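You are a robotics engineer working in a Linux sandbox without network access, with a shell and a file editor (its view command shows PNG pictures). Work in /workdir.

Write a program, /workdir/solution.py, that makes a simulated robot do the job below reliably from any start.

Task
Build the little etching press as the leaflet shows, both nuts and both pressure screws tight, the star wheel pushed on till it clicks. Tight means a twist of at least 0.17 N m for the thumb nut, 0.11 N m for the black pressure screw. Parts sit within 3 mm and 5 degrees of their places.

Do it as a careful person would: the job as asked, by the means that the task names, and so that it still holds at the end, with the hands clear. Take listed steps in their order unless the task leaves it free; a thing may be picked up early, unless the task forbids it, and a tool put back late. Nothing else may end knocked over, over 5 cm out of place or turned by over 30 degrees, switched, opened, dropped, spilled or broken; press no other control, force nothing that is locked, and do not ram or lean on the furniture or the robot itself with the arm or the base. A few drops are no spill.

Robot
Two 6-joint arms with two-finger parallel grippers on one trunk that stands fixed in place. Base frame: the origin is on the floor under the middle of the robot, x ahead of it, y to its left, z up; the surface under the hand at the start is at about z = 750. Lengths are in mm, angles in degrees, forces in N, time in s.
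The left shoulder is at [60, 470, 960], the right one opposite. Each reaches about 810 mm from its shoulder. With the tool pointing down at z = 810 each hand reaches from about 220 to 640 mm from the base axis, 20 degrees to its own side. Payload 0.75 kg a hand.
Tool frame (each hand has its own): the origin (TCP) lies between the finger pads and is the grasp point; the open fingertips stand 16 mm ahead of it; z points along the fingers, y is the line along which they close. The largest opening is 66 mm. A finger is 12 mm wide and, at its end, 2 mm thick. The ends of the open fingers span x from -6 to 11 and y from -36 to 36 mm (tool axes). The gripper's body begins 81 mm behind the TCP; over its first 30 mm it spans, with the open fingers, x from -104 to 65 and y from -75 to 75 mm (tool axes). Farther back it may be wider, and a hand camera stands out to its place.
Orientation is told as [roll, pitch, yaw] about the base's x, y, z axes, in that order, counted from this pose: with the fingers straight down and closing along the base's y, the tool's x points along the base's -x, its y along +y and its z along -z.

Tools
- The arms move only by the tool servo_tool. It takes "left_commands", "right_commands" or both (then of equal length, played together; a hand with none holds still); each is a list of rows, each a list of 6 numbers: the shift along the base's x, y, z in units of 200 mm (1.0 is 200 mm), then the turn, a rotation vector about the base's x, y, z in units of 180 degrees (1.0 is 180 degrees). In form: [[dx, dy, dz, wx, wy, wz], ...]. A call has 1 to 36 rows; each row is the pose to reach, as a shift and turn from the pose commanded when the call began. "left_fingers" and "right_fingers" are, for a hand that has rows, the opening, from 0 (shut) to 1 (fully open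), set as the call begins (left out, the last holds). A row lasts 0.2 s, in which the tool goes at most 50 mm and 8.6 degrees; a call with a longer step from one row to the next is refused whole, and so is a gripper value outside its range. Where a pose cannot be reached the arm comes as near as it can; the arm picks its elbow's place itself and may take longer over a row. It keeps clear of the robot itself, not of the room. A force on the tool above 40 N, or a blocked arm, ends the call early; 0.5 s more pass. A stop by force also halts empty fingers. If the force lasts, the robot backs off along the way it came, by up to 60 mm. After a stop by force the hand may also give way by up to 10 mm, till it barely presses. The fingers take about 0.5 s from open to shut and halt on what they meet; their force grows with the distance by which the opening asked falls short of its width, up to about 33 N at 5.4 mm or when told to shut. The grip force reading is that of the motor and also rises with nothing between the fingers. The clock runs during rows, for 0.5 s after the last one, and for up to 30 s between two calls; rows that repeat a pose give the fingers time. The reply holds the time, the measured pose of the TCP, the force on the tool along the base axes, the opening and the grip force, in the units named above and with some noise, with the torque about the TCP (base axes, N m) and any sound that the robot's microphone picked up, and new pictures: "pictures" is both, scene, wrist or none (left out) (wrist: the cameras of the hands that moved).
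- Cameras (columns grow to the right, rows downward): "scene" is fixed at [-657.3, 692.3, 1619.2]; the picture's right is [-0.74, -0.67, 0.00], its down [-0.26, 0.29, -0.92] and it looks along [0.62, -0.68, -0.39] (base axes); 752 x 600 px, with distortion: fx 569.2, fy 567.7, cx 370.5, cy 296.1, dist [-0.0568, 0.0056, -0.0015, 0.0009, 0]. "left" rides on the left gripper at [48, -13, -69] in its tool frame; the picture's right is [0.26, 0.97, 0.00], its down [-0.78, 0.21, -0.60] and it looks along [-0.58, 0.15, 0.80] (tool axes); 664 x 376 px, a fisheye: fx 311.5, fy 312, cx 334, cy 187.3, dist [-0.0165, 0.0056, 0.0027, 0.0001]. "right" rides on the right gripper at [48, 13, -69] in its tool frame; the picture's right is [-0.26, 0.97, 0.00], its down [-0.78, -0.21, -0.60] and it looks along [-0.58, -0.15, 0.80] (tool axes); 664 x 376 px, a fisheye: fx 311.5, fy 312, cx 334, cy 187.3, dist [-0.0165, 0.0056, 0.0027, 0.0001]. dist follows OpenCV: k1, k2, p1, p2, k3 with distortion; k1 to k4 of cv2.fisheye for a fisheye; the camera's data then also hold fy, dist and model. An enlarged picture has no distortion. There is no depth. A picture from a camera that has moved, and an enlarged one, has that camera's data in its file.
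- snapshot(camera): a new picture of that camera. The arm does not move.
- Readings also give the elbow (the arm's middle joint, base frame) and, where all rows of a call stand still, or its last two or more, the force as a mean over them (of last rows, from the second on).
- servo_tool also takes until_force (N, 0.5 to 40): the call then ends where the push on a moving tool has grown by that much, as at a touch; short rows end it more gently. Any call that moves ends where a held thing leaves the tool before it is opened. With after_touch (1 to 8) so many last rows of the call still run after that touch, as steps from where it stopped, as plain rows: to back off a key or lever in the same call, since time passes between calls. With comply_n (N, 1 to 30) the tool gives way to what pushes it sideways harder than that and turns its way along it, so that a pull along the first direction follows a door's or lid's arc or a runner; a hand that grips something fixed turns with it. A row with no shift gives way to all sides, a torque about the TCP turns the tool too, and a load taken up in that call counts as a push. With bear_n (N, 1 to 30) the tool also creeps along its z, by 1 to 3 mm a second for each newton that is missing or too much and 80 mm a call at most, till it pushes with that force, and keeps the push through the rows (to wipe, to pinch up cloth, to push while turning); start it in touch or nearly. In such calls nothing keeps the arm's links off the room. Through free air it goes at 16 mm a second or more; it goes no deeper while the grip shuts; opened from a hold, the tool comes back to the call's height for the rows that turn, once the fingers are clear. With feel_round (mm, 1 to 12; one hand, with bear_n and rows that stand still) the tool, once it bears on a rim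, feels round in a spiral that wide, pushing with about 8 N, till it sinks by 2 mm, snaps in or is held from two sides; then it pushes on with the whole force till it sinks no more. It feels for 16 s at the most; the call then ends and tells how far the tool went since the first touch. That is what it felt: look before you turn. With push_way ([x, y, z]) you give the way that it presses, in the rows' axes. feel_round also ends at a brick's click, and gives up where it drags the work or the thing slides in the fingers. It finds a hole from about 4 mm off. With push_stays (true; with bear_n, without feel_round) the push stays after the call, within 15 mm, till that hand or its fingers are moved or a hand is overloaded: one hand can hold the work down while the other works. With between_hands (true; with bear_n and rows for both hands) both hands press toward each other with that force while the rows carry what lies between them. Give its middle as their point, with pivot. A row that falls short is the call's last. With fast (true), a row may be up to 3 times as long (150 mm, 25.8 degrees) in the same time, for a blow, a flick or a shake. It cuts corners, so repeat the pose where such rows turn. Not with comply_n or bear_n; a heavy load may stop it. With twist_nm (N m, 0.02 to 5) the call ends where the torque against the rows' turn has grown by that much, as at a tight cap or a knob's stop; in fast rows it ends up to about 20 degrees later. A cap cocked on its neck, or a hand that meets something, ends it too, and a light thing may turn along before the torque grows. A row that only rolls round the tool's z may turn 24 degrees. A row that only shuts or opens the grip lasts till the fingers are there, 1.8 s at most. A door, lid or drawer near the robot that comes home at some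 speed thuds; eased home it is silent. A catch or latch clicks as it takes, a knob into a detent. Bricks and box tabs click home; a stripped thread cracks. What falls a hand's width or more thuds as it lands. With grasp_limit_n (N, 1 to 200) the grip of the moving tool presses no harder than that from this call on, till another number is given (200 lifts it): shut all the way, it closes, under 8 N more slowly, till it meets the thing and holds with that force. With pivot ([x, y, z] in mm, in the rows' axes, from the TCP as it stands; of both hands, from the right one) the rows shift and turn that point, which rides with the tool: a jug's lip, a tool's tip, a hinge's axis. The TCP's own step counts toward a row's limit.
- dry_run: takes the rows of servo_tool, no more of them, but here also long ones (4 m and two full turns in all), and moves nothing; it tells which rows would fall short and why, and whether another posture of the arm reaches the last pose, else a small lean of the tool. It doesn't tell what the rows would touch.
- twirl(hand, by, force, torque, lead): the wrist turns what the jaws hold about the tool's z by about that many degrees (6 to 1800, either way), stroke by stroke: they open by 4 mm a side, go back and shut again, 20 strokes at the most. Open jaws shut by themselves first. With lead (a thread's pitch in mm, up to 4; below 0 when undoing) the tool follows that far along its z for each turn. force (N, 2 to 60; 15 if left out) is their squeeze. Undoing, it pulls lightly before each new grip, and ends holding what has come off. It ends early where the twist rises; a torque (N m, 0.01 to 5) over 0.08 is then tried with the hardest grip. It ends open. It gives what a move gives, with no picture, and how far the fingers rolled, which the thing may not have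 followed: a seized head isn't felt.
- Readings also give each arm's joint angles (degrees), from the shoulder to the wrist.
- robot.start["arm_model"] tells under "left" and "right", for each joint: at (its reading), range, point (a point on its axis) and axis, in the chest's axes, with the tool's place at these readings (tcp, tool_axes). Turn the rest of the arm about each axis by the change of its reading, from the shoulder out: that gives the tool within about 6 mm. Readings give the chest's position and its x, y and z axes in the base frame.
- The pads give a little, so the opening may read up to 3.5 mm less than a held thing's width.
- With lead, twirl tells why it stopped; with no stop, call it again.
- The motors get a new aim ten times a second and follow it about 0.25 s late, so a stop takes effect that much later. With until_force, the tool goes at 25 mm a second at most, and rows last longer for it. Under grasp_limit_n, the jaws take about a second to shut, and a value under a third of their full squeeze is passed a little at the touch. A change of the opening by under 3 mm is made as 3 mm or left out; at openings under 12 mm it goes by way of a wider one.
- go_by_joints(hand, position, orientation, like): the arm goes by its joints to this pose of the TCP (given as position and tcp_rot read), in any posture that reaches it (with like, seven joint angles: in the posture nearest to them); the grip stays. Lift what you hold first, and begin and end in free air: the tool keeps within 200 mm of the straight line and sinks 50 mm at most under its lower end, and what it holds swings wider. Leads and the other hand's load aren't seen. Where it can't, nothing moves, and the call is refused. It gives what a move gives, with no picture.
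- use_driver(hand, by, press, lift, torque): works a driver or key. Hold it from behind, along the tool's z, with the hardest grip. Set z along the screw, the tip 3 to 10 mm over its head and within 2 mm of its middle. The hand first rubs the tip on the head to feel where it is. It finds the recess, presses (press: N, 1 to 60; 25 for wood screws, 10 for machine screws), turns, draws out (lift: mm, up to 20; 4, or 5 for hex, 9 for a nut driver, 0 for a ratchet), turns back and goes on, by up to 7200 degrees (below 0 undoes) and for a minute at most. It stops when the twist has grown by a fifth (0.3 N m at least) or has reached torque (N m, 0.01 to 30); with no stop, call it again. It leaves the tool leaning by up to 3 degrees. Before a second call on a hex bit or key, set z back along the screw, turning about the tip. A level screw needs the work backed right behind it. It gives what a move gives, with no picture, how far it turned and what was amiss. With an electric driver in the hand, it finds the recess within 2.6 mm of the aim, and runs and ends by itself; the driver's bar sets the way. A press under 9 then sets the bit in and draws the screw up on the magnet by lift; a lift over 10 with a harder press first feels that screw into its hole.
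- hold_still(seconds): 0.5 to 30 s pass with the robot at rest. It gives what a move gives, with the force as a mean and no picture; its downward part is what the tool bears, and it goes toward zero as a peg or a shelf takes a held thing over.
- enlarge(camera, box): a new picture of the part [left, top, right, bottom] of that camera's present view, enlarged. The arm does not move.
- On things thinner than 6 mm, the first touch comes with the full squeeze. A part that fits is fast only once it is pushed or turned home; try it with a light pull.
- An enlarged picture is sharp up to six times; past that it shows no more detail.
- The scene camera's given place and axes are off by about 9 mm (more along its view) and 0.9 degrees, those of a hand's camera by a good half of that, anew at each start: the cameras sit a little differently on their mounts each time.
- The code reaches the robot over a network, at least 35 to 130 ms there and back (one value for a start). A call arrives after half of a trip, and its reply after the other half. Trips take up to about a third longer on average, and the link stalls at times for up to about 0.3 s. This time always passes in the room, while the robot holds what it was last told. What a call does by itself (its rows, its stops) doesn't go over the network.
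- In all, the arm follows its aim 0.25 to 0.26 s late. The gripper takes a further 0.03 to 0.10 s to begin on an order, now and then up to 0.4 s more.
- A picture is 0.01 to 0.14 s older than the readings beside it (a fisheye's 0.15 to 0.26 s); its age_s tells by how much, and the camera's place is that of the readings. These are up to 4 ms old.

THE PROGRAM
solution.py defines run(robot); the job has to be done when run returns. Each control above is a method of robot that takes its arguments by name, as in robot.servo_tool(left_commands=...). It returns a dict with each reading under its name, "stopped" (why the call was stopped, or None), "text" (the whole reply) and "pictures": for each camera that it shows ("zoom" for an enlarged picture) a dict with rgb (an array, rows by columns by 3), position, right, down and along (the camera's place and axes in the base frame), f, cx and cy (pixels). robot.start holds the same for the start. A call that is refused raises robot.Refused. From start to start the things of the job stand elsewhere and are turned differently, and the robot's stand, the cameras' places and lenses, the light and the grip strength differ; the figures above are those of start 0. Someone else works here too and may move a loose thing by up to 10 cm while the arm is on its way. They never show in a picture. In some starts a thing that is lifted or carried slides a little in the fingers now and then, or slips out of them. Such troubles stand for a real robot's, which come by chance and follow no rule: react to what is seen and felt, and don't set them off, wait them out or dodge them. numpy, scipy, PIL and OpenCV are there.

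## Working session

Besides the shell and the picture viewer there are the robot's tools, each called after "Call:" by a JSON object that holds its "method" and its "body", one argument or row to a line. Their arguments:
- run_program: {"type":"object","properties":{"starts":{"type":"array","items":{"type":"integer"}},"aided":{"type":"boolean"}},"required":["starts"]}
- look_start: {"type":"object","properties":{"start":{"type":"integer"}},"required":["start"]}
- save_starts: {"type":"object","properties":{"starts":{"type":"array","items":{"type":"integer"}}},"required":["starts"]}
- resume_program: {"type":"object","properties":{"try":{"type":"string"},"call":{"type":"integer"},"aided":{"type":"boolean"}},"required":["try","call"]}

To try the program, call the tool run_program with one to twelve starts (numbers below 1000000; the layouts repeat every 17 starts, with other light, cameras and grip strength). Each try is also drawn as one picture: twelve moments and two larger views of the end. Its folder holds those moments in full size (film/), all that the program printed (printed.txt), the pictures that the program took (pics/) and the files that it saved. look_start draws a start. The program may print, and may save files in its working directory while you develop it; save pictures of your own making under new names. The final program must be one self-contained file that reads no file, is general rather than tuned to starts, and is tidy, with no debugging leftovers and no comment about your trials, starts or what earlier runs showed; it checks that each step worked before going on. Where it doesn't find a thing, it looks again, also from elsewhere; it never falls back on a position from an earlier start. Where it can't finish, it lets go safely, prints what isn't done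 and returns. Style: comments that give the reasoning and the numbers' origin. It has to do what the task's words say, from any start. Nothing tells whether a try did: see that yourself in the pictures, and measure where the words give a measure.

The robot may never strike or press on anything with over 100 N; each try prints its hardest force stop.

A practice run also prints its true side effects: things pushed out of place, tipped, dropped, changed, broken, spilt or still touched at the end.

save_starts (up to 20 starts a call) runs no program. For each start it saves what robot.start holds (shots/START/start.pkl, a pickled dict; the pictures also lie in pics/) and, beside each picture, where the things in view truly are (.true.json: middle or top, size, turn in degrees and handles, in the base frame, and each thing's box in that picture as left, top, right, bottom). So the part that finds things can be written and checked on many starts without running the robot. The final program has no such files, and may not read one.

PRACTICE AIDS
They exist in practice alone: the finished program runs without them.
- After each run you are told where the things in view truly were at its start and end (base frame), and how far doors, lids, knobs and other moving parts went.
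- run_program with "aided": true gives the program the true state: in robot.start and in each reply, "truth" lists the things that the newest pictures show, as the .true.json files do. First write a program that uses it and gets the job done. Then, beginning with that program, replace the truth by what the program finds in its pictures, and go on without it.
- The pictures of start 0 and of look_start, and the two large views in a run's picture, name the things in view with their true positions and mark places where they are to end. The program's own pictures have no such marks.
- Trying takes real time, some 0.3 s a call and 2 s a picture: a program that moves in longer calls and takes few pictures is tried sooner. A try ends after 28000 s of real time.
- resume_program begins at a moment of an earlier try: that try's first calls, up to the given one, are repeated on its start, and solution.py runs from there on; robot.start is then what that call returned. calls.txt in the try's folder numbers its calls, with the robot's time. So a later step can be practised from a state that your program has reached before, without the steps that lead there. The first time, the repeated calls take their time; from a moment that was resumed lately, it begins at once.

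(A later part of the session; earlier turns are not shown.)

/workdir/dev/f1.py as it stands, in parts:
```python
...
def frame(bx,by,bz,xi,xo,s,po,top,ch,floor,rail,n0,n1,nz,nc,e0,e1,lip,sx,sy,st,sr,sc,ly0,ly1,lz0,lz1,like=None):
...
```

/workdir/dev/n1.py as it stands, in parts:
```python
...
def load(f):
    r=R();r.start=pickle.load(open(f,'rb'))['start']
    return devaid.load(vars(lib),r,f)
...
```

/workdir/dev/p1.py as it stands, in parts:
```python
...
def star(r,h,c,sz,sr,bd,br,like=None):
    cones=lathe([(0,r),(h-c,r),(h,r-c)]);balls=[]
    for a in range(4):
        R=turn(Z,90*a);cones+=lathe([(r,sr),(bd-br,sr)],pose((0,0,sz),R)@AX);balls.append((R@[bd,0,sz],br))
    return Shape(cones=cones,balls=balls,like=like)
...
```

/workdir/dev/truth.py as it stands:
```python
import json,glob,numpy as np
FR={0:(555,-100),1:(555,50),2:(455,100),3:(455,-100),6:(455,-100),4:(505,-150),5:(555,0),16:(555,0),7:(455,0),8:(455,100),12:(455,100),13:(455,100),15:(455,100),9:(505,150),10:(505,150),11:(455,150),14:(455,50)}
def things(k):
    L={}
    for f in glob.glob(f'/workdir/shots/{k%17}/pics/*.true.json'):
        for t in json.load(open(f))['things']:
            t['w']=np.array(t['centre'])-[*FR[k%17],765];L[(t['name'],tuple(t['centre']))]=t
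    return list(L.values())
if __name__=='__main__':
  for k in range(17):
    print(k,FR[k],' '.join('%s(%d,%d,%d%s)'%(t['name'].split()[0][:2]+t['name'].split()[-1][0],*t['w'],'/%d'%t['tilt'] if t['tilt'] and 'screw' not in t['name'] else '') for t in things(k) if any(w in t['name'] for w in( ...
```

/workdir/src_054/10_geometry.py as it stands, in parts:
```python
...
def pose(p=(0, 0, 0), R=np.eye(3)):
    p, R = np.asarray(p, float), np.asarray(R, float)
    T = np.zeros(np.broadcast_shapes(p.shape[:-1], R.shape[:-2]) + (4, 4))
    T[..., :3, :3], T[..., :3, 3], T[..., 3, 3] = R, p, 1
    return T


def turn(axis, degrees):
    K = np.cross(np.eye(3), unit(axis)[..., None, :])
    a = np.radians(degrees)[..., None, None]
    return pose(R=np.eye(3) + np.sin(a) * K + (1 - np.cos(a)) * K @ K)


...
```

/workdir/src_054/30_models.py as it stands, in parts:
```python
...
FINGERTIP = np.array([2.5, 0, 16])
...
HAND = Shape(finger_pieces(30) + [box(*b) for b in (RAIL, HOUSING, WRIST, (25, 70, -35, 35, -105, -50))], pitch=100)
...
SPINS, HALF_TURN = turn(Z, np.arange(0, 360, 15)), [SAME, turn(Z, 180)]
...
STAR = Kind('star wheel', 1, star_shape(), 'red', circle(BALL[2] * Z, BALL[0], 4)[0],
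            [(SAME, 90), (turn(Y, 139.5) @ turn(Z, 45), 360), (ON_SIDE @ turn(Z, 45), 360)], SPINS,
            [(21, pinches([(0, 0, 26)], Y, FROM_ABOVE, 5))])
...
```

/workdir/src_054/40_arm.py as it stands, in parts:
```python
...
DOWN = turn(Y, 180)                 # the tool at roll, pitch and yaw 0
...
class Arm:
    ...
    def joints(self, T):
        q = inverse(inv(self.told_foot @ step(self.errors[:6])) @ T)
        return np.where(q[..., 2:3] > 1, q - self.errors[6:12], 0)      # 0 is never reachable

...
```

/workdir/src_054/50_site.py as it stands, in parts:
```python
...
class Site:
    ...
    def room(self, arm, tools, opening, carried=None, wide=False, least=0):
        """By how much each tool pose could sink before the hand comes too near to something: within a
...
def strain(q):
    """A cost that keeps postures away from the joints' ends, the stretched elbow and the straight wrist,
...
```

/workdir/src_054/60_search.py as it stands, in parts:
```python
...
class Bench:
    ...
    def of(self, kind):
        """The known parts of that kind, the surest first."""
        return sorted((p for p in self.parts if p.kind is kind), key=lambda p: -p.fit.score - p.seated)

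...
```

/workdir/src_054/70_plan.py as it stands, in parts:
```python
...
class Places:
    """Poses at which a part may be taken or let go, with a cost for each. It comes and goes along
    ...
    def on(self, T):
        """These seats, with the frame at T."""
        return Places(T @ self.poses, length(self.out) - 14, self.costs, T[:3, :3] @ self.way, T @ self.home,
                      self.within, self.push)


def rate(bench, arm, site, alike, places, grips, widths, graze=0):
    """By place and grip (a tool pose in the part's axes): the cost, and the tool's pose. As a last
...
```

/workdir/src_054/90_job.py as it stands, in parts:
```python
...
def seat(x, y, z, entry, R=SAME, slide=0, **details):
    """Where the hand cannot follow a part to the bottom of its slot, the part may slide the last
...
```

```bash
cd /workdir; cat src/80_handling.py
```

```text
# ---------------------------------------------------------------------------------------------
# Taking and putting.
# ---------------------------------------------------------------------------------------------
def misfit(kind, T, goal):
    """How far the part at T is from the goal, in mm and degrees, whichever way round it lies."""
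    turned = length(as_step(inv(goal @ kind.alike) @ T)[:, 3:]).min()
    if kind.round:
        turned = angle((goal @ kind.alike)[:, :3, 2], T[:3, 2]).min()
    return length(at(T, kind.shape.middle) - at(goal, kind.shape.middle)), turned


def second_thought(kind, fit, picture, blockers):
    """Tries to better a fit in the two cases in which a wrong one scores well."""
    if kind is NUT and fit.score < .72:
        return tipped(kind.shape, fit, picture, blockers)
    if kind in (BED, FELT) and end_score(kind.shape, fit) < .3:
        return lengthwise(kind.shape, fit, picture, blockers)
    return fit


def locate(bench, arm, part, doubt):
    """Looks at a lying part from where the hand is, and corrects its pose. False if it is not there."""
    kind = part.kind
    picture = arm.look(kind.shape, part.T)
    blockers = bench.blockers(part, picture.camera[:3, 3])
    doubts, starts = doubt * np.array([1, 1, 1, 1, 1, 1.5]), [(part.T, span) for span in (1, doubt, 2 * doubt)]
    if part.level:      # little of it shows, and a fit that is free to rise catches on the wrong edges
        part.T, doubts = levelled(part.T, part.level), [3, 10, .3, .1, .1, 2]
        starts = [(part.T @ pose(shift), 2) for shift in grid([-5, -2.5, 0, 2.5, 5], range(-12, 13, 4), [0])]
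    fits = [Fit(kind.shape, T, picture, doubts, span, blockers, part.T) for T, span in starts]
    fits.append(polish(kind.shape, max(fits, key=lambda fit: fit.score), picture, doubts, blockers, part.T))
    if fits[-1].score < (.72 if kind in (SHORT, TALL) else .62) and doubt > 2 and not part.seated:
        again = bench.match(kind, part.middle(), picture, 15)
        fits += [again.fit] if again else []
    fit = max(fits, key=lambda fit: fit.score)
    if not part.level:
        fit = second_thought(kind, fit, picture, blockers)
        fits.append(fit)  # DEV
    note('  locate', kind.name, [round(float(f.score), 2) for f in fits[-5:]], fit.weakest, fit.count, 'moved', as_step(inv(part.T) @ fit.T), 'at', at(fit.T, kind.shape.middle), truth(arm, kind, fit.T))  # DEV
    keep(picture, kind.shape, fit.T, 'locate', blockers, part.T)  # DEV
    if fit.score < kind.sure - .08 or fit.count < 30:
        return False
    part.T, part.fit = fit.T, fit
    return True


def unhidden(bench, part, eye):
    """The share of the part's edges that nothing hides from the eye."""
    P = at(part.T, part.kind.shape.sketch(at(inv(part.T), eye))[0])
    hidden = [shape.hides(at(inv(T), P), at(inv(T), eye)) for shape, T in bench.blockers(part, eye)]
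    return 1 - np.any([np.zeros(len(P)), *hidden], 0).mean()


def view(bench, arm, part, tried=()):
    """Takes the hand to where it sees much of the part, away from the places already tried."""
    site = bench.site()
    q = views(bench.use(arm), site, part.middle(), np.array([110, 190]) + part.kind.shape.radius, 25)[:80]
    costs = [3 * any(length(eye - other) < 70 for other in tried) - 15 * unhidden(bench, part, eye)
             for eye in arm.camera(q)[:, :3, 3]]
    return travel_to_best(arm, site, q, np.array(costs))


def find_again(bench, arm, part):
    """Locates a part from where the hand is, or else from two places that show more of it."""
    tried = []
    while not locate(bench, arm, part, 4 if tried else 2):
        tried.append(arm.camera()[:3, 3])
        if len(tried) > 2 or not view(bench, arm, part, tried):
            return False
    return True


def inspect(bench, arm):
    """Finds how the part sits in the hand. The pads centre it and square it; it may slide or swing between them."""
    part, shape = arm.held, arm.held.kind.shape
    if arm.width < part.width - 6:
        raise Trouble(f'the {part.kind.name} has left the hand')
    picture = arm.look(shape, arm.tool() @ part.grip)
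    tool = arm.tool(picture.q)
    part.T = tool @ part.grip
    blockers, doubt, fits = bench.blockers(part, picture.camera[:3, 3]), [3, 1, 3, 2.5, 7, 2.5], []
    for slips in ([(0, 0, 0)], grid([-4, 0, 4], [-4, 0, 4], [-24, -12, 0, 12, 24])):
        for x, z, swing in slips:
            T = tool @ pose((x, 0, z + 10)) @ turn(Y, swing) @ pose(-10 * Z) @ part.grip
            fits += [Fit(shape, T, picture, doubt, span, blockers, part.T, tool) for span in (.7, 2.5)]
        fit = max(fits, key=lambda fit: fit.score)
        fit = second_thought(part.kind, polish(shape, fit, picture, doubt, blockers, fit.T, tool), picture, blockers)
        fits.append(fit)
        if fit.score > part.kind.sure + .08:
            break
    note('  inspect', part.kind.name, len(fits), fit.score, fit.count, 'slid', as_step(inv(tool) @ fit.T @ inv(part.grip)), 'w', arm.width, 'at', at(fit.T, shape.middle), truth(arm, part.kind, fit.T))  # DEV
    keep(picture, shape, fit.T, 'inspect', blockers, part.T)  # DEV
    if fit.score < .4:
        raise Trouble(f'the {part.kind.name} cannot be made out in the hand')
    part.T, part.grip = fit.T, inv(tool) @ fit.T


def let_go(arm, width):
    """Opens a little and draws the hand back along its own axis, as far as the arm reaches."""
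    arm.set_fingers(min(width + SPARE, OPEN))
    if arm.held:
        arm.held.grip = None
    arm.held, arm.load, arm.bias = None, 0., arm.bias * .5
    line = arm.tool() @ pose(-np.outer(np.arange(5, BACK + 1, 5), Z))
    q = arm.joints(line)
    line = line[np.cumprod(reachable(q, 4) & (abs(np.diff([arm.q, *q], axis=0)).max(1) < 30)) > 0]
    if len(line):
        arm.trace(line, rest=4, learn=0)


def shut_at(arm, T, width):
    """Brings the fingertips to within 2 mm of their place, if a few tries do, and shuts them on a thing."""
    for tries in range(8):
        arm.glide(T, 4, learn=.4 if tries < 2 else .2)
        miss = length(at(arm.tool(), FINGERTIP) - at(T, FINGERTIP))
        note('  at', as_step(inv(T) @ arm.tool()))  # DEV
        if miss < 2 + .3 * tries:
            break
    if miss > 4.5:
        let_go(arm, arm.opening - SPARE)
        raise Trouble('the fingers do not get to their place')
    arm.set_fingers(0)
    arm.opening = width
    note('  shut', arm.width, width, arm.reply[arm.name + '_grasp_force'], as_step(inv(T) @ arm.tool()))  # DEV
    if not -5 < arm.width - width < 2.5:
        let_go(arm, max(width, arm.width))
        raise Trouble('the fingers have not shut squarely on the part')


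def grasp(bench, arm, part, grip, width):
    """Comes to the part along the tool's axis, looking twice on the way, and shuts the fingers on it."""
    kind, site, planned = part.kind, bench.site(), part.T
    bench.use(arm).set_fingers(min(width + SPARE, OPEN), grasp_limit_n=kind.squeeze)

    def short_of(back):
        return part.T @ grip @ pose(-back * Z)

    for back in (2 * BACK, BACK):
        line = arm.joints(np.array([short_of(b) for b in (BACK, back)]))
        if reachable(line).all() and np.ptp(line, axis=0).max() < 70 and site.clears(arm, line, False).all() \
                and travel(arm, site, line[-1], [arm.joints(short_of(0))]):
            break
    else:
        raise Trouble(f'there is no way to the {kind.name}')
    for back, doubt in ((20, 4), (7, 1.5)):
        if not locate(bench, arm, part, doubt):
            if not find_again(bench, arm, part):
                bench.lose(part)
            raise Trouble(f'the {kind.name} is not where it was')
        if length(as_step(inv(planned @ grip) @ part.T @ grip)) > 14:
            raise Trouble(f'the {kind.name} lies otherwise than was planned for')
        arm.glide(short_of(back), 8, rest=4)
        note('  near', back, as_step(inv(short_of(back)) @ arm.tool()))  # DEV
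    shut_at(arm, short_of(0), width)
    if part.untouched and kind.raised:
        bench.fixtures.append((kind.stand, part.T))
    slid = as_step(inv(arm.tool()) @ part.T @ grip) * [1, 0, 1, 0, 1, 0]      # the pads take out the rest
    part.grip, part.width, part.untouched, arm.held = step(slid) @ inv(grip), width, False, part


def take(bench, arm, part, grip, width):
    grasp(bench, arm, part, grip, width)
    arm.load, part.seated, part.level = part.kind.weight, False, None
    for rise in (min(part.entry + 14, 30), part.entry - 16):     # the first is too short to lift the frame with it
        if rise > 0:
            lifted = pose(rise * Z) @ arm.tool()
            arm.glide(lifted, rest=4)
            note('  lifted', rise, (lifted - arm.tool())[:3, 3])  # DEV
            if (lifted - arm.tool())[2, 3] > 17:
                arm.load = 0.
                arm.glide(arm.tool(), learn=0)
                let_go(arm, width)
                raise Trouble(f'the {part.kind.name} is stuck')
    inspect(bench, arm)


def line_up(bench, arm, plan):
    """Brings the held part before its place. Gives the places, the part's goal and its entry there."""
    part = arm.held
    for _ in range(4):
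        places, i, tool = plan.putting(arm)
        bench.trying = arm, tool
        goal = tool @ part.grip
        if not travel(arm, plan.site, arm.joints(pose(places.out[i]) @ tool)):
            raise Trouble(f'there is no way to bring the {part.kind.name}')
        inspect(bench, arm)
        if places.home is not None:
            before = bench.frame
            if not bench.track_frame(arm):
                continue
            places, goal = places.on(bench.frame @ inv(before)), bench.frame @ inv(before) @ goal
        if length(as_step(inv(tool) @ goal @ inv(part.grip))) < 4:
            return places, goal, length(places.out[i]) - 14
    raise Trouble(f'the {part.kind.name} keeps sliding in the fingers')


def gap(arm, goal, way):
    """How far the held part still has to go along the way."""
    middle = arm.held.kind.shape.middle
    return (at(arm.tool() @ arm.held.grip, middle) - at(goal, middle)) @ way


def feel_round(arm, goal, out, way):
    """With the part resting on a rim, aims it `out` mm from its goal and winds it round that line, by
    up to 2.5 mm and 1.2 degrees. The soft joints make the push a few newtons."""
    phase = np.linspace(0, 1, 32)
    size, u = np.minimum(1, np.minimum(1.5 * phase, 8 * (1 - phase))), unit(np.cross(way, Y))
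    shifts = 2.5 * size[:, None] * at(turn(way, 1080 * phase), u)
    places = pose(goal[:3, 3] + out * way + shifts) @ turn(way, 1.2 * size * np.sin(47 * phase)) @ pose(R=goal[:3, :3])
    arm.trace(places @ inv(arm.held.grip), learn=0)


def bring(arm, goal, out, way, learn=0., **options):
    """Moves the held part to `out` mm from its goal."""
    arm.glide(pose(out * way) @ goal @ inv(arm.held.grip), 5, learn=learn, **options)
    note('    in', out, at(arm.tool() @ arm.held.grip, arm.held.kind.shape.middle) - at(goal, arm.held.kind.shape.middle) - out * way, as_step(arm.tool() @ arm.held.grip @ inv(goal))[3:], np.array(arm.reply[arm.name + '_wrist_force']))  # DEV


def astray(arm, goal, way):
    """By how many mm and degrees the held part is off the line to its goal."""
    T, middle = arm.tool() @ arm.held.grip, arm.held.kind.shape.middle
    return length(np.cross(at(T, middle) - at(goal, middle), way)), length(as_step(inv(goal) @ T)[3:])


def come_near(arm, goal, entry, way):
    """The joints' play leaves each move a little off, so the part nears the mouth in short moves that
    take out what the last one missed."""
    for n, out in enumerate((9, 6, 3.5, 3.5, 3.5, 3.5, 3.5)):
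        bring(arm, goal, entry + out, way, .5 if n < 3 else .3)
        if n > 1 and np.less(astray(arm, goal, way), (1.3 + .15 * n, 1.2)).all():
            return
    if not np.less(astray(arm, goal, way), (3, 2)).all():
        raise Trouble(f'the {arm.held.kind.name} cannot be lined up')


def settle(arm, goal):
    """For a part that nothing guides: each move misses by a millimetre or two, so it moves till one does not."""
    for within in np.linspace(.7, 1.4, 14):
        miss = as_step(inv(goal) @ arm.tool() @ arm.held.grip)
        if length(miss[:2]) < within and abs(miss[5]) < within + .2:
            break
        bring(arm, goal, 0, Z, .25)


def insert(arm, goal, entry, way, leeway):
    """Moves the held part along the way, to within leeway of its goal."""
    come_near(arm, goal, entry, way)
    for out in [*np.arange(entry - 7, 4, -22), .3]:
        bring(arm, goal, out, way, .3 * (1 < out < entry - 20))
        for lead in (1, 3):
            if gap(arm, goal, way) > out + min(leeway, 2.5):
                bring(arm, goal, out - lead, way)
        for _ in range(2):
            if gap(arm, goal, way) > out + leeway:
                feel_round(arm, goal, gap(arm, goal, way) - 6, way)
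                note('    felt round', gap(arm, goal, way))  # DEV
                bring(arm, goal, out - 1, way)
        if gap(arm, goal, way) > out + leeway:
            raise Trouble(f'the {arm.held.kind.name} does not go in')


def sits(bench, part, home, within):
    """Whether the part is within so many mm and degrees of its home in the frame. Nothing can sit lower
    than its seat, so up to 2 mm of that count as the picture's error."""
    goal = bench.frame @ home
    low = np.clip((at(goal, part.kind.shape.middle) - part.middle())[2], 0, 2)
    note('  seated', *misfit(part.kind, pose(low * Z) @ part.T, goal))  # DEV
    return np.less(misfit(part.kind, pose(low * Z) @ part.T, goal), within).all()


def put(bench, arm, places, goal, entry):
    """Puts the held part down there. True if that is its seat and it is seen to sit there."""
    part = arm.held
    leeway = 7 if places.home is None else min(4, entry - 2)
    try:
        insert(arm, goal, entry, places.way, leeway)
        inspect(bench, arm)
        if gap(arm, goal, places.way) > leeway + 1.5:
            raise Trouble(f'the {part.kind.name} has slid in the fingers instead of going in')
        if part.kind is FELT:
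            settle(arm, goal)
    except Trouble:
        bring(arm, goal, entry + 14, places.way, rest=4)
        raise
    let_go(arm, part.width)
    part.T, part.entry = goal, entry
    if places.home is not None:
        alike, home = places.home @ part.kind.alike, inv(bench.frame) @ places.home
        part.T, part.seated = alike[length(as_step(inv(alike) @ goal)[:, 3:]).argmin()], True
        part.entry += goal[2, 3] - part.T[2, 3]
        bench.track_frame(arm)
    if not find_again(bench, arm, part):
        part.seated = False
        bench.lose(part)
        raise Trouble(f'the {part.kind.name} is not where it was put')
    if part.seated and not sits(bench, part, home, places.within):     # a second look, from elsewhere
        part.seated = view(bench, arm, part, [arm.camera()[:3, 3]]) and bench.track_frame(arm) \
            and locate(bench, arm, part, 2) and sits(bench, part, home, places.within)
    return part.seated


def recover(bench):
    """After trouble: notes what has left a hand."""
    for arm in bench.arms:
        if arm.held:
            arm.call('hold_still', seconds=.5)
            if arm.width < arm.held.width - 6:
                arm.held.T = arm.tool() @ arm.held.grip
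                bench.lose(arm.held)
                bench.tumbled.add(arm.held.kind)
                arm.held, arm.load = None, 0.
                arm.set_fingers(20)
    if bench.trying:
        bench.failures.append(bench.trying)
    bench.trying = None


def install(bench, kind, seats, shelves=(), finish=put, part=None, tries=20, rescue=Bench.lose):
    """Gets a part of that kind into one of the seats, by as many moves and tries as it takes. Once it
    has begun with a part it keeps to that one, which may be in the seat's way. Without seats, the given
    part is only put aside. Where no grip serves, `rescue` is called; by default it is looked for anew."""
    for _ in range(tries):
        if not seats and part not in bench.parts:
            break
        try:
            arm = next((arm for arm in bench.arms if arm.held), None)
            keep_to = part in bench.parts and not (seats and part.untouched)
            parts = [arm.held] if arm else [part] if keep_to else bench.loose(kind)
            plans = [Plan(bench, part, seats, shelves) for part in parts]
            plan, part = plans[0], parts[0]
            if not arm:
                (cost, arm, grip, width), plan = min(((p.taking(), p) for p in plans), key=lambda pair: pair[0][0])
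                part = plan.part
                if not np.isfinite(cost):
                    rescue(bench, part)
                    raise Trouble(f'no grip gets the {kind.name} to its seat')
                bench.trying = arm, part.T @ grip
                note('take', arm.name, kind.name, 'lean', angle((part.T @ grip)[:3, 2], -Z), 't', arm.reply['t'])  # DEV
                take(bench, arm, part, grip, width)
            places, goal, entry = line_up(bench, arm, plan)
            if (put if places.home is None else finish)(bench, arm, places, goal, entry) or not seats:
                return part
        except Trouble as trouble:
            note('TROUBLE', trouble)  # DEV
            recover(bench)
    raise Trouble(f'the {kind.name} is not in place')
```

```bash
cd /workdir/dev; cat n13.py; grep -n "def truth" -A16 devaid.py; tail -12 ../runs/054_start123/notes.txt | cut -c1-260
```

```text
import re,glob,sys
for d in sorted(sum([glob.glob(f'/workdir/runs/{r}_start*') for r in sys.argv[1:]],[])):
    L=open(d+'/notes.txt').read().split('\n');out=[];stage=''
    for i,l in enumerate(L):
        if 'SAVED' in l: stage=l.split('SAVED')[1].split()[-1]; stage=re.search(r' (\d+) \d+ t',l).group(1) if ' t ' in l else '0'
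        if 'gauge' in l and int(stage)>=14:
            loc=next(x for x in L[i::-1] if 'locate' in x)
            m=re.search(r'locate (\w+) \[(.*?)\] (\S+) (\d+) .* at \[(.*?)\] TRUE \[(.*?)\]',loc)
            if not m: continue
            a=[float(x) for x in m[5].split()];t=[float(x) for x in m[6].split()]
            out.append(f"{stage}{m[1][0]} {max(eval(m[2])):.2f}/{m[3]}/{m[4]} ({a[0]-t[0]:+.1f},{a[1]-t[1]:+.1f})")
    print(d[-12:],' '.join(out))
14:def truth(arm,kind,T):
15-    t=LAST.get('truth')
16-    if not t: return ''
17-    if isinstance(t,dict): t=t.get('things',t)
18-    m=T[:3,:3]@kind.shape.middle+T[:3,3];o=np.array([*FR[start()%17],765])
19-    c=[(np.linalg.norm(np.array(x['centre'])-o-m),i) for i,x in enumerate(t) if kind.name in x['name'] and 'centre' in x]
20-    if not c: return 'TRUE none'
21-    x=t[min(c)[1]];return 'TRUE %s yaw %s tilt %s'%((np.array(x['centre'])-o).astype(int),x.get('yaw'),x.get('tilt'))
22-def shname(G,s):
23-    return next((k.name for k in G['KINDS'] if k.shape is s),None) or next((n for n in ('FRAME','CAPPED','SLAB') if G[n] is s),None)
24-def keep(G,p,shape,T,tag,blockers=(),T0=None):
25-    d={k:v for k,v in vars(p).items() if k not in('rgb','kept','fingers')}
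26-    pickle.dump((N[0]+1,tag,shname(G,shape),T0,T,[(shname(G,s),t) for s,t in blockers],d,cv2.imencode('.jpg',p.rgb,[1,97])[1],None if p.fingers is None else cv2.imencode('.png',p.fingers.astype('uint8'))[1]),open('fits.pkl','ab'))
27-    k=460/p.rgb.shape[0];I=cv2.resize(p.rgb,None,fx=k,fy=k,interpolation=cv2.INTER_AREA)
28-    for u in G['seen_edges'](shape,T,p,blockers)[1]: cv2.circle(I,tuple(np.round(((u+.5)*k-.5)*8).astype(int)),5,(0,255,255),-1,cv2.LINE_AA,3)
29-    N[0]+=1;cv2.imwrite('k%03d_%s.jpg'%(N[0],tag),I[:,:,::-1]);G['note']('     pic',N[0])
30-def save(b,name):
191|      pic 273
192|   locate felt [0.41, 0.29, 0.27, 0.07, 0.72] 0.64 96 moved [ 1.18 -1.56  0.    0.   -0.   -0.43] at [ 4.59 -0.13 52.9 ] TRUE [ 5  0 53] yaw -89.0 tilt 0
192|      pic 274
192|   sight felt 0.9 -1.57 0.99 96
192|   track [0.78, 0.78] 930 [ 3.63  1.19 -0.04  0.    0.07  0.09] TRUE none
192|      pic 275
193|   locate felt [0.29, 0.19, 0.11, 0.11, 0.74] 0.66 277 moved [ 1.37 -1.49 -0.   -0.    0.01 -0.58] at [ 4.73 -0.31 52.9 ] TRUE [ 5  0 53] yaw -89.0 tilt 0
193|      pic 276
193|   sight felt 1.1 -1.5 0.85 277
193|   gauge felt 1.1 -1.5 0.85
193|   centred ['bed', 'felt'] 0 1.86 1.08
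193| SAVED last look at bed and felt 19 1331 t 2408.3 2445.7 MB 226
```

```bash
cd /workdir/runs; for d in 04[4-9]_start* 050_start*; do k=${d##*start}; m=$((k%17)); if [ $m = 0 -o $m = 4 ]; then echo "== $d $m"; grep -E "rocked|hold " $d/notes.txt | cut -c1-90 | tail -8; fi; done
```

```text
== 044_start51 0
212|     rocked 16 2.5 -3.31  19.6 [-10.5   7.2  -3.9]
212|     rocked 16 2.5 -3.3  19.6 [-12.    5.3  -4.8]
213|     rocked 16 4 -5.36 snap 19.6 [-6.7 10.1 -5.9]
== 044_start55 4
165|     rocked 16 2.5 -1.07  19.6 [-11.    6.   -4.8]
166|     rocked 16 2.5 -0.92  19.6 [-12.1   6.1  -5.5]
166|     rocked 16 4 -1.74  19.8 [-11.4   4.9  -5.8]
166| hold 0 inf 1.02
166|     rocked 16 2.5 -1.87  19.8 [-11.1   6.1  -3.8]
167|     rocked 16 4 -3.01 snap 19.8 [-12.7   4.5  -4.3]
== 045_start4 4
== 047_start68 0
206|     rocked 16 2.5 -1.43  19.5 [-13.9  -3.2   1.2]
206|     rocked 16 2.5 -0.95 snap 19.8 [-16.3  -4.1   0.8]
== 048_start89 4
170| hold 0 inf 1.02
170|     rocked 16 2.5 -4.19  19.8 [-15.4   4.   -4.4]
170| hold 0 inf 1.02
170|     rocked 16 4 -5.86  19.8 [-12.1   5.5  -4.7]
170| hold 0 inf 1.02
170|     rocked 16 4 -6.19  19.8 [-12.2   5.2  -5.7]
171| hold 0 inf 1.02
171|     rocked 16 6 -9.8 snap 19.8 [-10.2   4.5  -4.7]
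== 049_start89 4
== 050_start102 0
246|     rocked 16 2.5 -3.49  19.6 [-9.3  7.1 -3.5]
246|     rocked 16 2.5 -4.14  19.6 [-12.    6.5  -3.7]
247|     rocked 16 4 -5.06  19.6 [-11.3   6.1  -3.4]
247| hold 0 inf 1.02
247|     rocked 16 2.5 -4.63  19.6 [-10.7   7.4  -4.2]
248| hold 0 inf 1.02
248|     rocked 16 4 -6.54 snap 19.6 [-10.9   7.2  -3.6]grep: 049_start89/notes.txt: No such file or directory
```

```bash
cd /workdir/dev; cat n1.py | head -30; cat x_star3.py | head -30; grep -n "SAVED" ../runs/054_start123/notes.txt | tail -4 | cut -c1-100;  grep -n -E "take right star|take left star|put .*True" ../runs/054_start123/notes.txt | tail -3
```

```text
import pickle,sys,numpy as np
sys.path.insert(0,'/workdir/dev')
import lib,devaid
from lib import *
np.set_printoptions(precision=1,suppress=True,linewidth=200)
class R:
    Refused=Exception
def load(f):
    r=R();r.start=pickle.load(open(f,'rb'))['start']
    return devaid.load(vars(lib),r,f)
if __name__=='__main__':
    b=load('/workdir/runs/042_start0/s0.pkl');arm=b.arms[1]
    part=[p for p in b.parts if p.kind is SHORT][1]
    arm.q=np.array([ 67.79,60.69,64.35,-60.9,30.1,81.19]);goal=np.array([ 23.53,67.11,30.09,41.89,69.13,-80.29])
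    part.T=pose((-165.43,173.44,21.2))@turn(Z,30-90)@pose(-SHORT.shape.middle);part.grip=inv(arm.tool())@part.T;arm.held=part;arm.opening=18.8
    site=b.site(part)
    print([ (c,w[-1]) for c,w in ways_up(arm,site,arm.q)]);print([ (c,w[-1]) for c,w in ways_up(arm,site,goal)])
    q=arm.q
    line = np.vstack([q, arm.joints(pose(np.outer(np.arange(10, 131, 10), Z)) @ arm.tool(q))]);print(line)
    print(site.leeway(arm,line,False,-np.inf),site.leeway(arm,line,True,-np.inf))
    u=ways_up(arm,site,arm.q);d=ways_up(arm,site,goal)
    for i,a in u[-3:]:
        for j,c in d[-3:]:
            print(i,j,site.leeway(arm,between(a[-1],c[-1],1.2),True,-np.inf).min())
def run(robot):
    import sys;sys.path.insert(0,'/workdir/dev');import devaid
    b=devaid.load(globals(),robot,'/workdir/runs/050_start118/s17.pkl')
    def st(tag):
        r=robot.snapshot(camera='scene');T=r.get('truth') or []
        T=T.get('things',T) if isinstance(T,dict) else T
        note('WATCH',tag,[(x['name'][:9],x['centre'],x.get('tilt')) for x in T if 'star' in x['name'] or 'long' in x['name'] or 'crossh' in x['name']])
    def drop(bench,arm,places,goal,entry):
        part=arm.held
        T=pose((-60,-190,-32))@goal
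        travel(arm,bench.site(part),arm.joints(pose(40*Z)@T@inv(part.grip)))
        arm.glide(pose(14*Z)@T@inv(part.grip))
        part.T=arm.tool()@part.grip
        let_go(arm,36);bench.lose(part);bench.tumbled.add(STAR);st('dropped')
        return True
    install(b,STAR,[seat(-49.3,0,70.2,20,turn(Y,-90),way=-X,push=20)],finish=drop)
    G=globals();real=G['rock'];n=[0]
    def weak(arm,goal,way,force,degrees):
        n[0]+=1
        if n[0]==1 and force>10: raise Trouble('test')
        real(arm,goal,way,force,degrees);st('rocked')
    G['rock']=weak
    to=G['turn_over']
    def to2(*a):
        to(*a);st('turned')
    G['turn_over']=to2
    fit_star(b);st('end');check_bed(b);clear_off(b)
1075:173| SAVED far pressure screw 16 1111 t 612.1 1979.2 MB 226
1170:181| SAVED near pressure screw 17 1225 t 612.1 2250.6 MB 226
1271:190| SAVED star wheel 18 1322 t 2408.3 2434.1 MB 226
1290:193| SAVED last look at bed and felt 19 1331 t 2408.3 2445.7 MB 226
1089:174| put [1.4] True [-36.84   0.94 108.  ] lean 52.44
1172:182| take right star wheel lean 29.83 t 2250.6
1184:182| put [14.2] True [-47.32   1.41  70.2 ] lean 61.44
```

```bash
cd /workdir/dev; cat > h1.py <<'E'
from n1 import *
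for run in ('054_start123','054_start119','054_start120','054_start128','054_start129','054_start130'):
    b=load(f'/workdir/runs/{run}/s18.pkl');star=b.of(STAR)[0]
    shaft=seat(-49.3,0,70.2,20,turn(Y,-90),way=-X,push=20).on(b.frame)
    here=Places(star.T,0,way=shaft.way,home=shaft.home,push=20)
    costs,tools=map(np.vstack,zip(*[rate(b,arm,b.site(star),SPINS,here,STAR.grips,STAR.widths) for arm in b.arms]))
    i,j=np.unravel_index(costs.argmin(),costs.shape);arm=b.arms[1-i]
    site=b.site(also=[(HAND,tools[i,j])])
    print(run,'pusher',i,costs.min(1),tools[i,j][:3,2])
    x,y,spin,lean,roll=np.random.default_rng(0).uniform([-20,-26,-180,0,-180],[16,26,180,85,180],(60000,5)).T
    T=b.frame@pose(np.c_[x,y,113+0*x])@turn(Z,spin)@turn(Y,lean)@turn(Z,roll)@DOWN@pose(-FINGERTIP)
    c=0*x
    for up in (6,30):
        c+=strain(arm.joints(pose(up*Z)@T));ok=np.isfinite(c);print(' reach',up,ok.sum(),lean[ok].min() if ok.any() else 0)
        c[ok]+=np.where(site.room(arm,pose(up*Z)@T[ok],14)>0,0,np.inf);ok=np.isfinite(c);print(' room',up,ok.sum(),lean[ok].min() if ok.any() else 0)
    for k in np.argsort(c+(lean/40)**2)[:4]: print('  ',np.array([c[k],x[k],y[k],spin[k],lean[k],roll[k]]),arm.joints(T[k]))
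E
PYTHONPATH=.:$PYTHONPATH python h1.py
```

```text
054_start123 pusher 1 [40.3 14.3] [ 0.9 -0.1 -0.5]
 reach 6 2864 42.030450472192946
 room 6 23 43.03956720276539
 reach 30 22 43.03956720276539
 room 30 22 43.03956720276539
   [   0.     2.5   22.8  114.9   50.2 -177.4] [-48.   70.   29.  -25.5  32.7  28.1]
   [   0.1   -8.1   25.2  127.9   49.8 -155.7] [-52.2  65.8  37.1  -0.9  26.3 -25.6]
   [  0.1  -5.8  25.9 106.3  59.   -6. ] [ -45.1   66.4   42.2  -61.2   26.  -102.8]
   [  0.   10.1  21.1 104.5  62.3 175.7] [-43.7  71.1  34.1 -64.5  29.4  78.6]
054_start119 pusher 1 [36.4 19.4] [ 0.6  0.1 -0.8]
 reach 6 3298 39.59395055764219
 room 6 18 46.596797890165945
 reach 30 15 46.596797890165945
 room 30 15 46.596797890165945
   [   0.2    2.5   22.8  114.9   50.2 -177.4] [-42.6  71.   26.9 -28.8  38.1  35.1]
   [  0.7 -14.6  25.5 108.5  46.6 -78.7] [-42.   71.   25.4 -30.2  45.5 -58.4]
   [  0.   -5.8  25.9 106.3  59.   -6. ] [ -39.6   68.2   38.5  -59.    34.5 -101.4]
   [   0.2    9.3   25.2  117.7   58.2 -156.7] [-42.   67.3  38.9 -46.3  24.5  30.7]
054_start120 pusher 0 [22.4 31.8] [ 0.9 -0.  -0.4]
 reach 6 6346 29.30151285638332
 room 6 233 29.30151285638332
 reach 30 202 29.30151285638332
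 room 30 202 29.30151285638332
   [   0.    -9.   -20.  -133.9   34.    58.4] [ 46.1  65.7  30.3  -1.7  50.8 125.1]
   [   0.    -9.8  -18.8 -130.3   35.1  -94. ] [ 45.9  65.2  31.6   1.1  49.1 -87.3]
   [   0.   -15.9  -21.3 -119.1   35.2 -154. ] [ 43.7  64.9  31.9  11.2  50.7 -45. ]
   [   0.   -11.9  -15.8 -129.7   34.7   88.7] [45.6 65.9 30.1  1.8 50.3 88.7]
054_start128 pusher 0 [14.4 41.5] [ 0.9  0.1 -0.5]
 reach 6 2363 42.76927062816762
 room 6 23 43.56855684437467
 reach 30 22 46.2651806269539
 room 30 22 46.2651806269539
   [   0.1  -19.4  -20.8 -105.6   51.3 -169.8] [ 49.4  71.   28.1  30.7  38.5 -52. ]
   [   0.     6.9  -23.6 -122.    53.6  168.2] [51.6 70.2 31.1  9.9 27.2 -1.3]
   [   0.   -14.   -25.4 -102.5   54.7  167.3] [ 47.5  70.9  30.4  41.1  37.7 -41.2]
   [   0.    -0.1  -25.6 -111.7   56.   178.7] [ 48.9  69.3  34.3  34.6  28.4 -41.8]
054_start129 pusher 0 [14.8 40.5] [ 0.9  0.1 -0.5]
 reach 6 2953 39.510573618214835
 room 6 41 39.510573618214835
 reach 30 35 43.56855684437467
 room 30 35 43.56855684437467
   [   0.   -19.4  -20.8 -105.6   51.3 -169.8] [ 48.4  67.5  34.3  37.5  33.9 -51.9]
   [   0.1   13.6  -24.9 -118.5   53.   144.5] [48.9 68.8 32.8 22.9 26.4 14.6]
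   [   0.   -14.   -25.4 -102.5   54.7  167.3] [ 46.4  67.6  36.2  48.4  33.6 -41.7]
   [   0.7  -13.7  -23.4 -109.6   46.3    0.7] [ 49.1  68.9  29.5  25.4  38.4 151.4]
054_start130 pusher 0 [14.4 39.3] [ 0.7 -0.  -0.7]
 reach 6 5140 33.150756178304626
 room 6 59 35.29648655823663
 reach 30 53 35.29648655823663
 room 30 53 35.29648655823663
   [   0.     0.7  -25.7 -111.8   38.5  -70. ] [  53.8   66.    31.2   13.3   43.9 -133.5]
   [   0.    -6.2  -25.1 -114.5   39.7   70.4] [54.5 63.6 36.3 11.4 39.4 89.8]
   [   0.    -7.6  -24.2 -112.2   40.5  150.3] [54.2 63.9 35.8 14.2 39.4  5.9]
   [   0.   -10.4  -23.9 -100.7   40.6   40.7] [51.7 65.9 32.4 25.1 45.1 97.3]
```

```bash
cd /workdir/dev; sed -i 's/uniform(\[-20,-26,-180,0,-180\],\[16,26,180,85,180\],(60000,5))/uniform([-14,-22,-180,0,-180],[12,22,180,66,180],(100000,5))/' h1.py; time PYTHONPATH=.:$PYTHONPATH python h1.py | grep -v reach
```

```text
054_start123 pusher 1 [40.3 14.3] [ 0.9 -0.1 -0.5]
 room 6 34 46.65644007906929
 room 30 27 48.47498467758897
   [  0.   -7.5  18.9 104.2  52.2   8.2] [ -45.9   70.9   29.1  -41.6   36.6 -136.1]
   [  0.1  -2.3  11.1 105.4  55.9   2. ] [ -45.9   71.9   29.3  -46.4   32.5 -126.3]
   [  0.1   3.6  22.  112.3  55.7 172.2] [-46.9  68.2  35.7 -40.5  25.7  54.9]
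   [  0.6  -5.   19.6 112.9  48.5 175.1] [-48.4  71.1  25.8 -24.9  36.8  35.8]
054_start119 pusher 1 [36.4 19.4] [ 0.6  0.1 -0.8]
 room 6 24 49.18775912152674
 room 30 19 49.18775912152674
   [  0.    3.6  22.  112.3  55.7 172.2] [-41.4  69.5  33.  -43.1  32.7  61.1]
   [  0.   -5.2  15.8 106.9  59.7 175.7] [-40.5  70.1  34.3 -56.5  34.2  72.9]
   [  0.   -8.9  20.  102.8  59.9  11.2] [ -39.2   70.3   34.8  -60.1   38.2 -116.6]
   [  0.1   2.9  15.7 113.7  59.6  10.3] [ -41.9   68.4   38.5  -54.5   26.4 -126.5]
054_start120 pusher 0 [22.4 31.8] [ 0.9 -0.  -0.4]
 room 6 255 30.678798338849166
 room 30 217 32.60571127032095
   [   0.1  -13.7  -19.9 -133.7   33.1  -92.9] [ 46.8  66.   29.2  -2.   52.6 -82.9]
   [   0.    -8.   -21.6 -113.4   37.9 -171.1] [ 41.6  66.1  30.8  18.2  50.4 -38.6]
   [   0.     1.6  -20.8 -119.7   38.5 -155.1] [ 42.3  66.3  30.6  13.4  47.8 -46. ]
   [   0.1  -13.   -19.9 -118.6   36.1   12.6] [ 43.1  64.2  34.2  12.7  48.5 146.3]
054_start128 pusher 0 [14.4 41.5] [ 0.9  0.1 -0.5]
 room 6 11 51.25544716657264
 room 30 10 51.25544716657264
   [   0.1    3.1  -16.3 -109.4   58.6  179.4] [ 48.4  72.2  30.1  40.6  29.3 -48.9]
   [   0.   -11.6  -19.1 -103.4   60.  -179.5] [ 47.5  70.5  34.3  52.7  32.1 -65.1]
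   [   0.8   -8.8  -17.7 -108.1   51.3    4.9] [ 49.3  72.9  25.2  27.7  38.2 137.5]
   [   0.    -8.6  -13.7 -103.8   62.5    3.7] [ 47.4  71.3  35.2  59.7  29.9 105.2]
054_start129 pusher 0 [14.8 40.5] [ 0.9  0.1 -0.5]
 room 6 42 43.971249041908294
 room 30 33 45.61987520398531
   [   0.     8.8  -21.5 -132.    49.2  -19.2] [  53.6   69.6   29.6   -6.9   30.9 -144.2]
   [   0.   -10.8  -15.  -101.9   55.1  176.4] [ 46.7  71.   29.6  45.9  35.8 -47.7]
   [   0.4    7.   -20.9 -113.8   50.5  166.9] [ 48.6  71.3  26.3  24.8  34.1 -11.8]
   [   0.    11.4  -21.3 -108.    56.8   -1.4] [ 46.1  70.2  33.   46.6  29.2 131.6]
054_start130 pusher 0 [14.4 39.3] [ 0.7 -0.  -0.7]
 room 6 72 33.82970296151445
 room 30 63 37.58874189135402
   [   0.   -14.   -14.6 -101.6   42.1 -169.3] [ 52.9  66.8  30.8  24.6  43.7 -50.6]
   [   0.    -5.2  -21.5 -104.5   43.3    2.6] [ 52.1  64.1  37.4  25.7  38.4 137.2]
   [   0.     0.4  -21.6 -111.7   43.5  178.7] [ 53.5  64.   37.   17.5  35.7 -26.1]
   [  0.1   5.7 -20.8 -99.1  43.4  -6.4] [ 50.1  68.6  28.6  29.5  45.3 139.3]
real	0m2.916s
user	0m3.132s
sys	0m0.235s
```

```bash
cd /workdir/dev; cat ed.py; cat lint.py; cd ../src; grep -n -v "# DEV" *.py | awk -F: '{l=$0; sub(/^[^:]*:[^:]*:/,"",l); if (length(l)>120) print $1":"$2":"length(l)":"l}'; grep -n -A1 "as trouble" *.py
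```

```text
def sub(p,a,b):
    p='/workdir/src/'+p;s=open(p).read();assert a in s,(p,a);open(p,'w').write(s.replace(a,b))
def cut(p,a,b,new):
    p='/workdir/src/'+p;s=open(p).read();i=s.index(a);j=s.index(b,i) if b else len(s);open(p,'w').write(s[:i]+new+s[j:])
import ast,builtins,sys,symtable
src=open('/workdir/solution.py').read();top=symtable.symtable(src,'s','exec')
g={s.get_name() for s in top.get_symbols() if s.is_assigned() or s.is_imported() or s.is_namespace()}|set(dir(builtins))
used=set()
def walk(t):
    for s in t.get_symbols():
        if s.is_referenced() and (s.is_global() or t is top):
            used.add(s.get_name())
            if s.get_name() not in g: print('UNDEFINED',s.get_name(),'in',t.get_name())

    for c in t.get_children(): walk(c)
walk(top)
if len(sys.argv)>1: print('unused',sorted(g-set(dir(builtins))-used))
20_pictures.py:184:127:        T = pose(2 * shake[6] * sight) @ fit.T @ middle @ step(shake[:6] * np.repeat([.7, 45 / shape.radius], 3)) @ inv(middle)
20_pictures.py:199:126:    best = max((polish(shape, other, picture, doubt, blockers, other.T) for other in fits[:2]), key=lambda other: other.score)
30_models.py:193:128:SHORT = Kind('short bearing block', 2, block_shape(0, 11.7), 'brass', grid([-8, 0, 8], [-8, 0, 8], [4]), BLOCK_RESTS, HALF_TURN,
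30_models.py:196:126:TALL = Kind('tall bearing block', 2, block_shape(25.7, 0), 'red', grid([-7, 7], [-8, 8], [8, 15, 22]), BLOCK_RESTS, HALF_TURN,
30_models.py:216:130:                 [(58, pinches([(0, 0, 4.5)], Y, FROM_ABOVE, 1.5)), (58, pinches(grid([-20, 20], [0], [4.5]), Y, FROM_ABOVE, 1))],
60_search.py:56:125:        leaning = turn(np.cross(levels @ around, Z), np.degrees(np.arctan(np.c_[[2.5, 4.5, 6.5]] / kind.shape.radius * 1.4)))
60_search.py:184:122:                starts += [(T, 5) for T in slide(shape, self.frame @ turn(Z, np.arange(-30, 31, 3)), picture, 110)[1][:6]]
60_search.py:205:123:            if len(starts) < 12 and sum(T[2, :3] @ other[2, :3] > .99 for other in starts) < (4 if len(starts) < 6 else 2):
60_search.py:207:126:        fits = sorted((fit_lying(model, T, picture, 4, frame, False, tumbled) for T in starts), key=lambda fit: -fit.evidence)
60_search.py:212:123:        fits = [fit for fit in fits if convincing(model, fit, picture) and in_view(model.shape, fit.T, picture, frame) > .8
60_search.py:238:126:            sight = between(spot - 15 * unit(picture.camera[:3, 3] - spot), spot + 45 * unit(picture.camera[:3, 3] - spot), 3)
60_search.py:241:136:            if not (any(p.kind in rivals or p.kind.shape.radius > 40 for p in known) or FRAME.holds(at(inv(self.frame), sight), 2).any()
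70_plan.py:94:125:        return np.stack([rate(self.bench, arm, self.site, kind.alike, places, kind.grips, kind.widths, graze)[0] + kind.risks
70_plan.py:102:127:        rolls = [kind.round * (abs(T[2, 2]) < .5) * ((5 if kind.raised else 1.5) + 2 * near_edge(T[:3, 3], 50)) for T in poses]
70_plan.py:134:125:            costs, tools = rate(self.bench, arm, self.site, part.kind.alike, places, inv(part.grip)[None], np.r_[part.width])
85_threads.py:25:124:            merit = np.diff(ends)[k] * (1 + .3 * min(grip[2, 0], 0)) * min(1, .6 + slant / 90) - angle(grip[:3, 2], -Z) / 15
85_threads.py:27:121:                options.append((merit * (1 + .3 * np.sin(shuffle * len(options))), arm, stroke[ends[k]:ends[k + 1] - 1]))
85_threads.py:78:122:        if not locate(bench, arm, part, 2) or n % 6 == 5 and not (bench.track_frame(arm) and locate(bench, arm, part, 2)):
85_threads.py:116:122:                if tries % 2 == 0 and part.T[2, 3] > start.home[2, 3] - .5:     # the thread does not take: set it on anew
87_star.py:10:125:    x, y, spin, lean, roll = np.random.default_rng(0).uniform([-14, -18, -180, 0, -180], [10, 18, 180, 62, 180], (6000, 5)).T
87_star.py:11:130:    tools = bench.frame @ pose(np.c_[x, y, 113 + 0 * x]) @ turn(Z, spin) @ turn(Y, lean) @ turn(Z, roll) @ DOWN @ pose(-FINGERTIP)
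87_star.py:127:125:    costs, tools = map(np.vstack, zip(*[rate(bench, arm, site, SPINS, here, STAR.grips, STAR.widths) for arm in bench.arms]))
87_star.py:145:122:    arcs = flat @ pose((-BALL[0], 0, 6.4)) @ turn(Y, -angles) @ pose(2 * BALL[0] * X) @ turn(Y, angles - 50) @ pose(-BALL)
87_star.py:147:129:    lays = [[rate(bench, arm, site, SAME[None], Places(arcs[:, n]), grips, widths)[0] for n in (0, 8, 16)] for arm in bench.arms]
87_star.py:148:125:    costs = np.array([take[0] for take in takes]) + np.sum(lays, 1) + 40 * (1 - abs(grips[:, 1, 1]))       # least skew first
90_job.py:155:121:         ('right guide roller', install, GUIDE, [seat(0, -NOTCH, 35, 13, ON_SIDE, 2)], [pose((0, NOTCH, 35)) @ ON_SIDE]),
80_handling.py:345:        except Trouble as trouble:
80_handling.py-346-            note('TROUBLE', trouble)  # DEV
--
85_threads.py:39:    except Trouble as trouble:
85_threads.py-40-        if 'torque' not in str(trouble):
--
85_threads.py:127:        except Trouble as trouble:
85_threads.py-128-            note('TROUBLE', trouble)  # DEV
--
87_star.py:98:    except Trouble as trouble:
87_star.py-99-        note('TROUBLE', trouble)  # DEV
--
90_job.py:96:        except Trouble as trouble:
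90_job.py-97-            note('TROUBLE', trouble)  # DEV
--
90_job.py:198:    except (Trouble, Hopeless) as trouble:
90_job.py-199-        print(f'Stopped, as {trouble}. Not done:', ', '.join(step[0] for step in steps))
```

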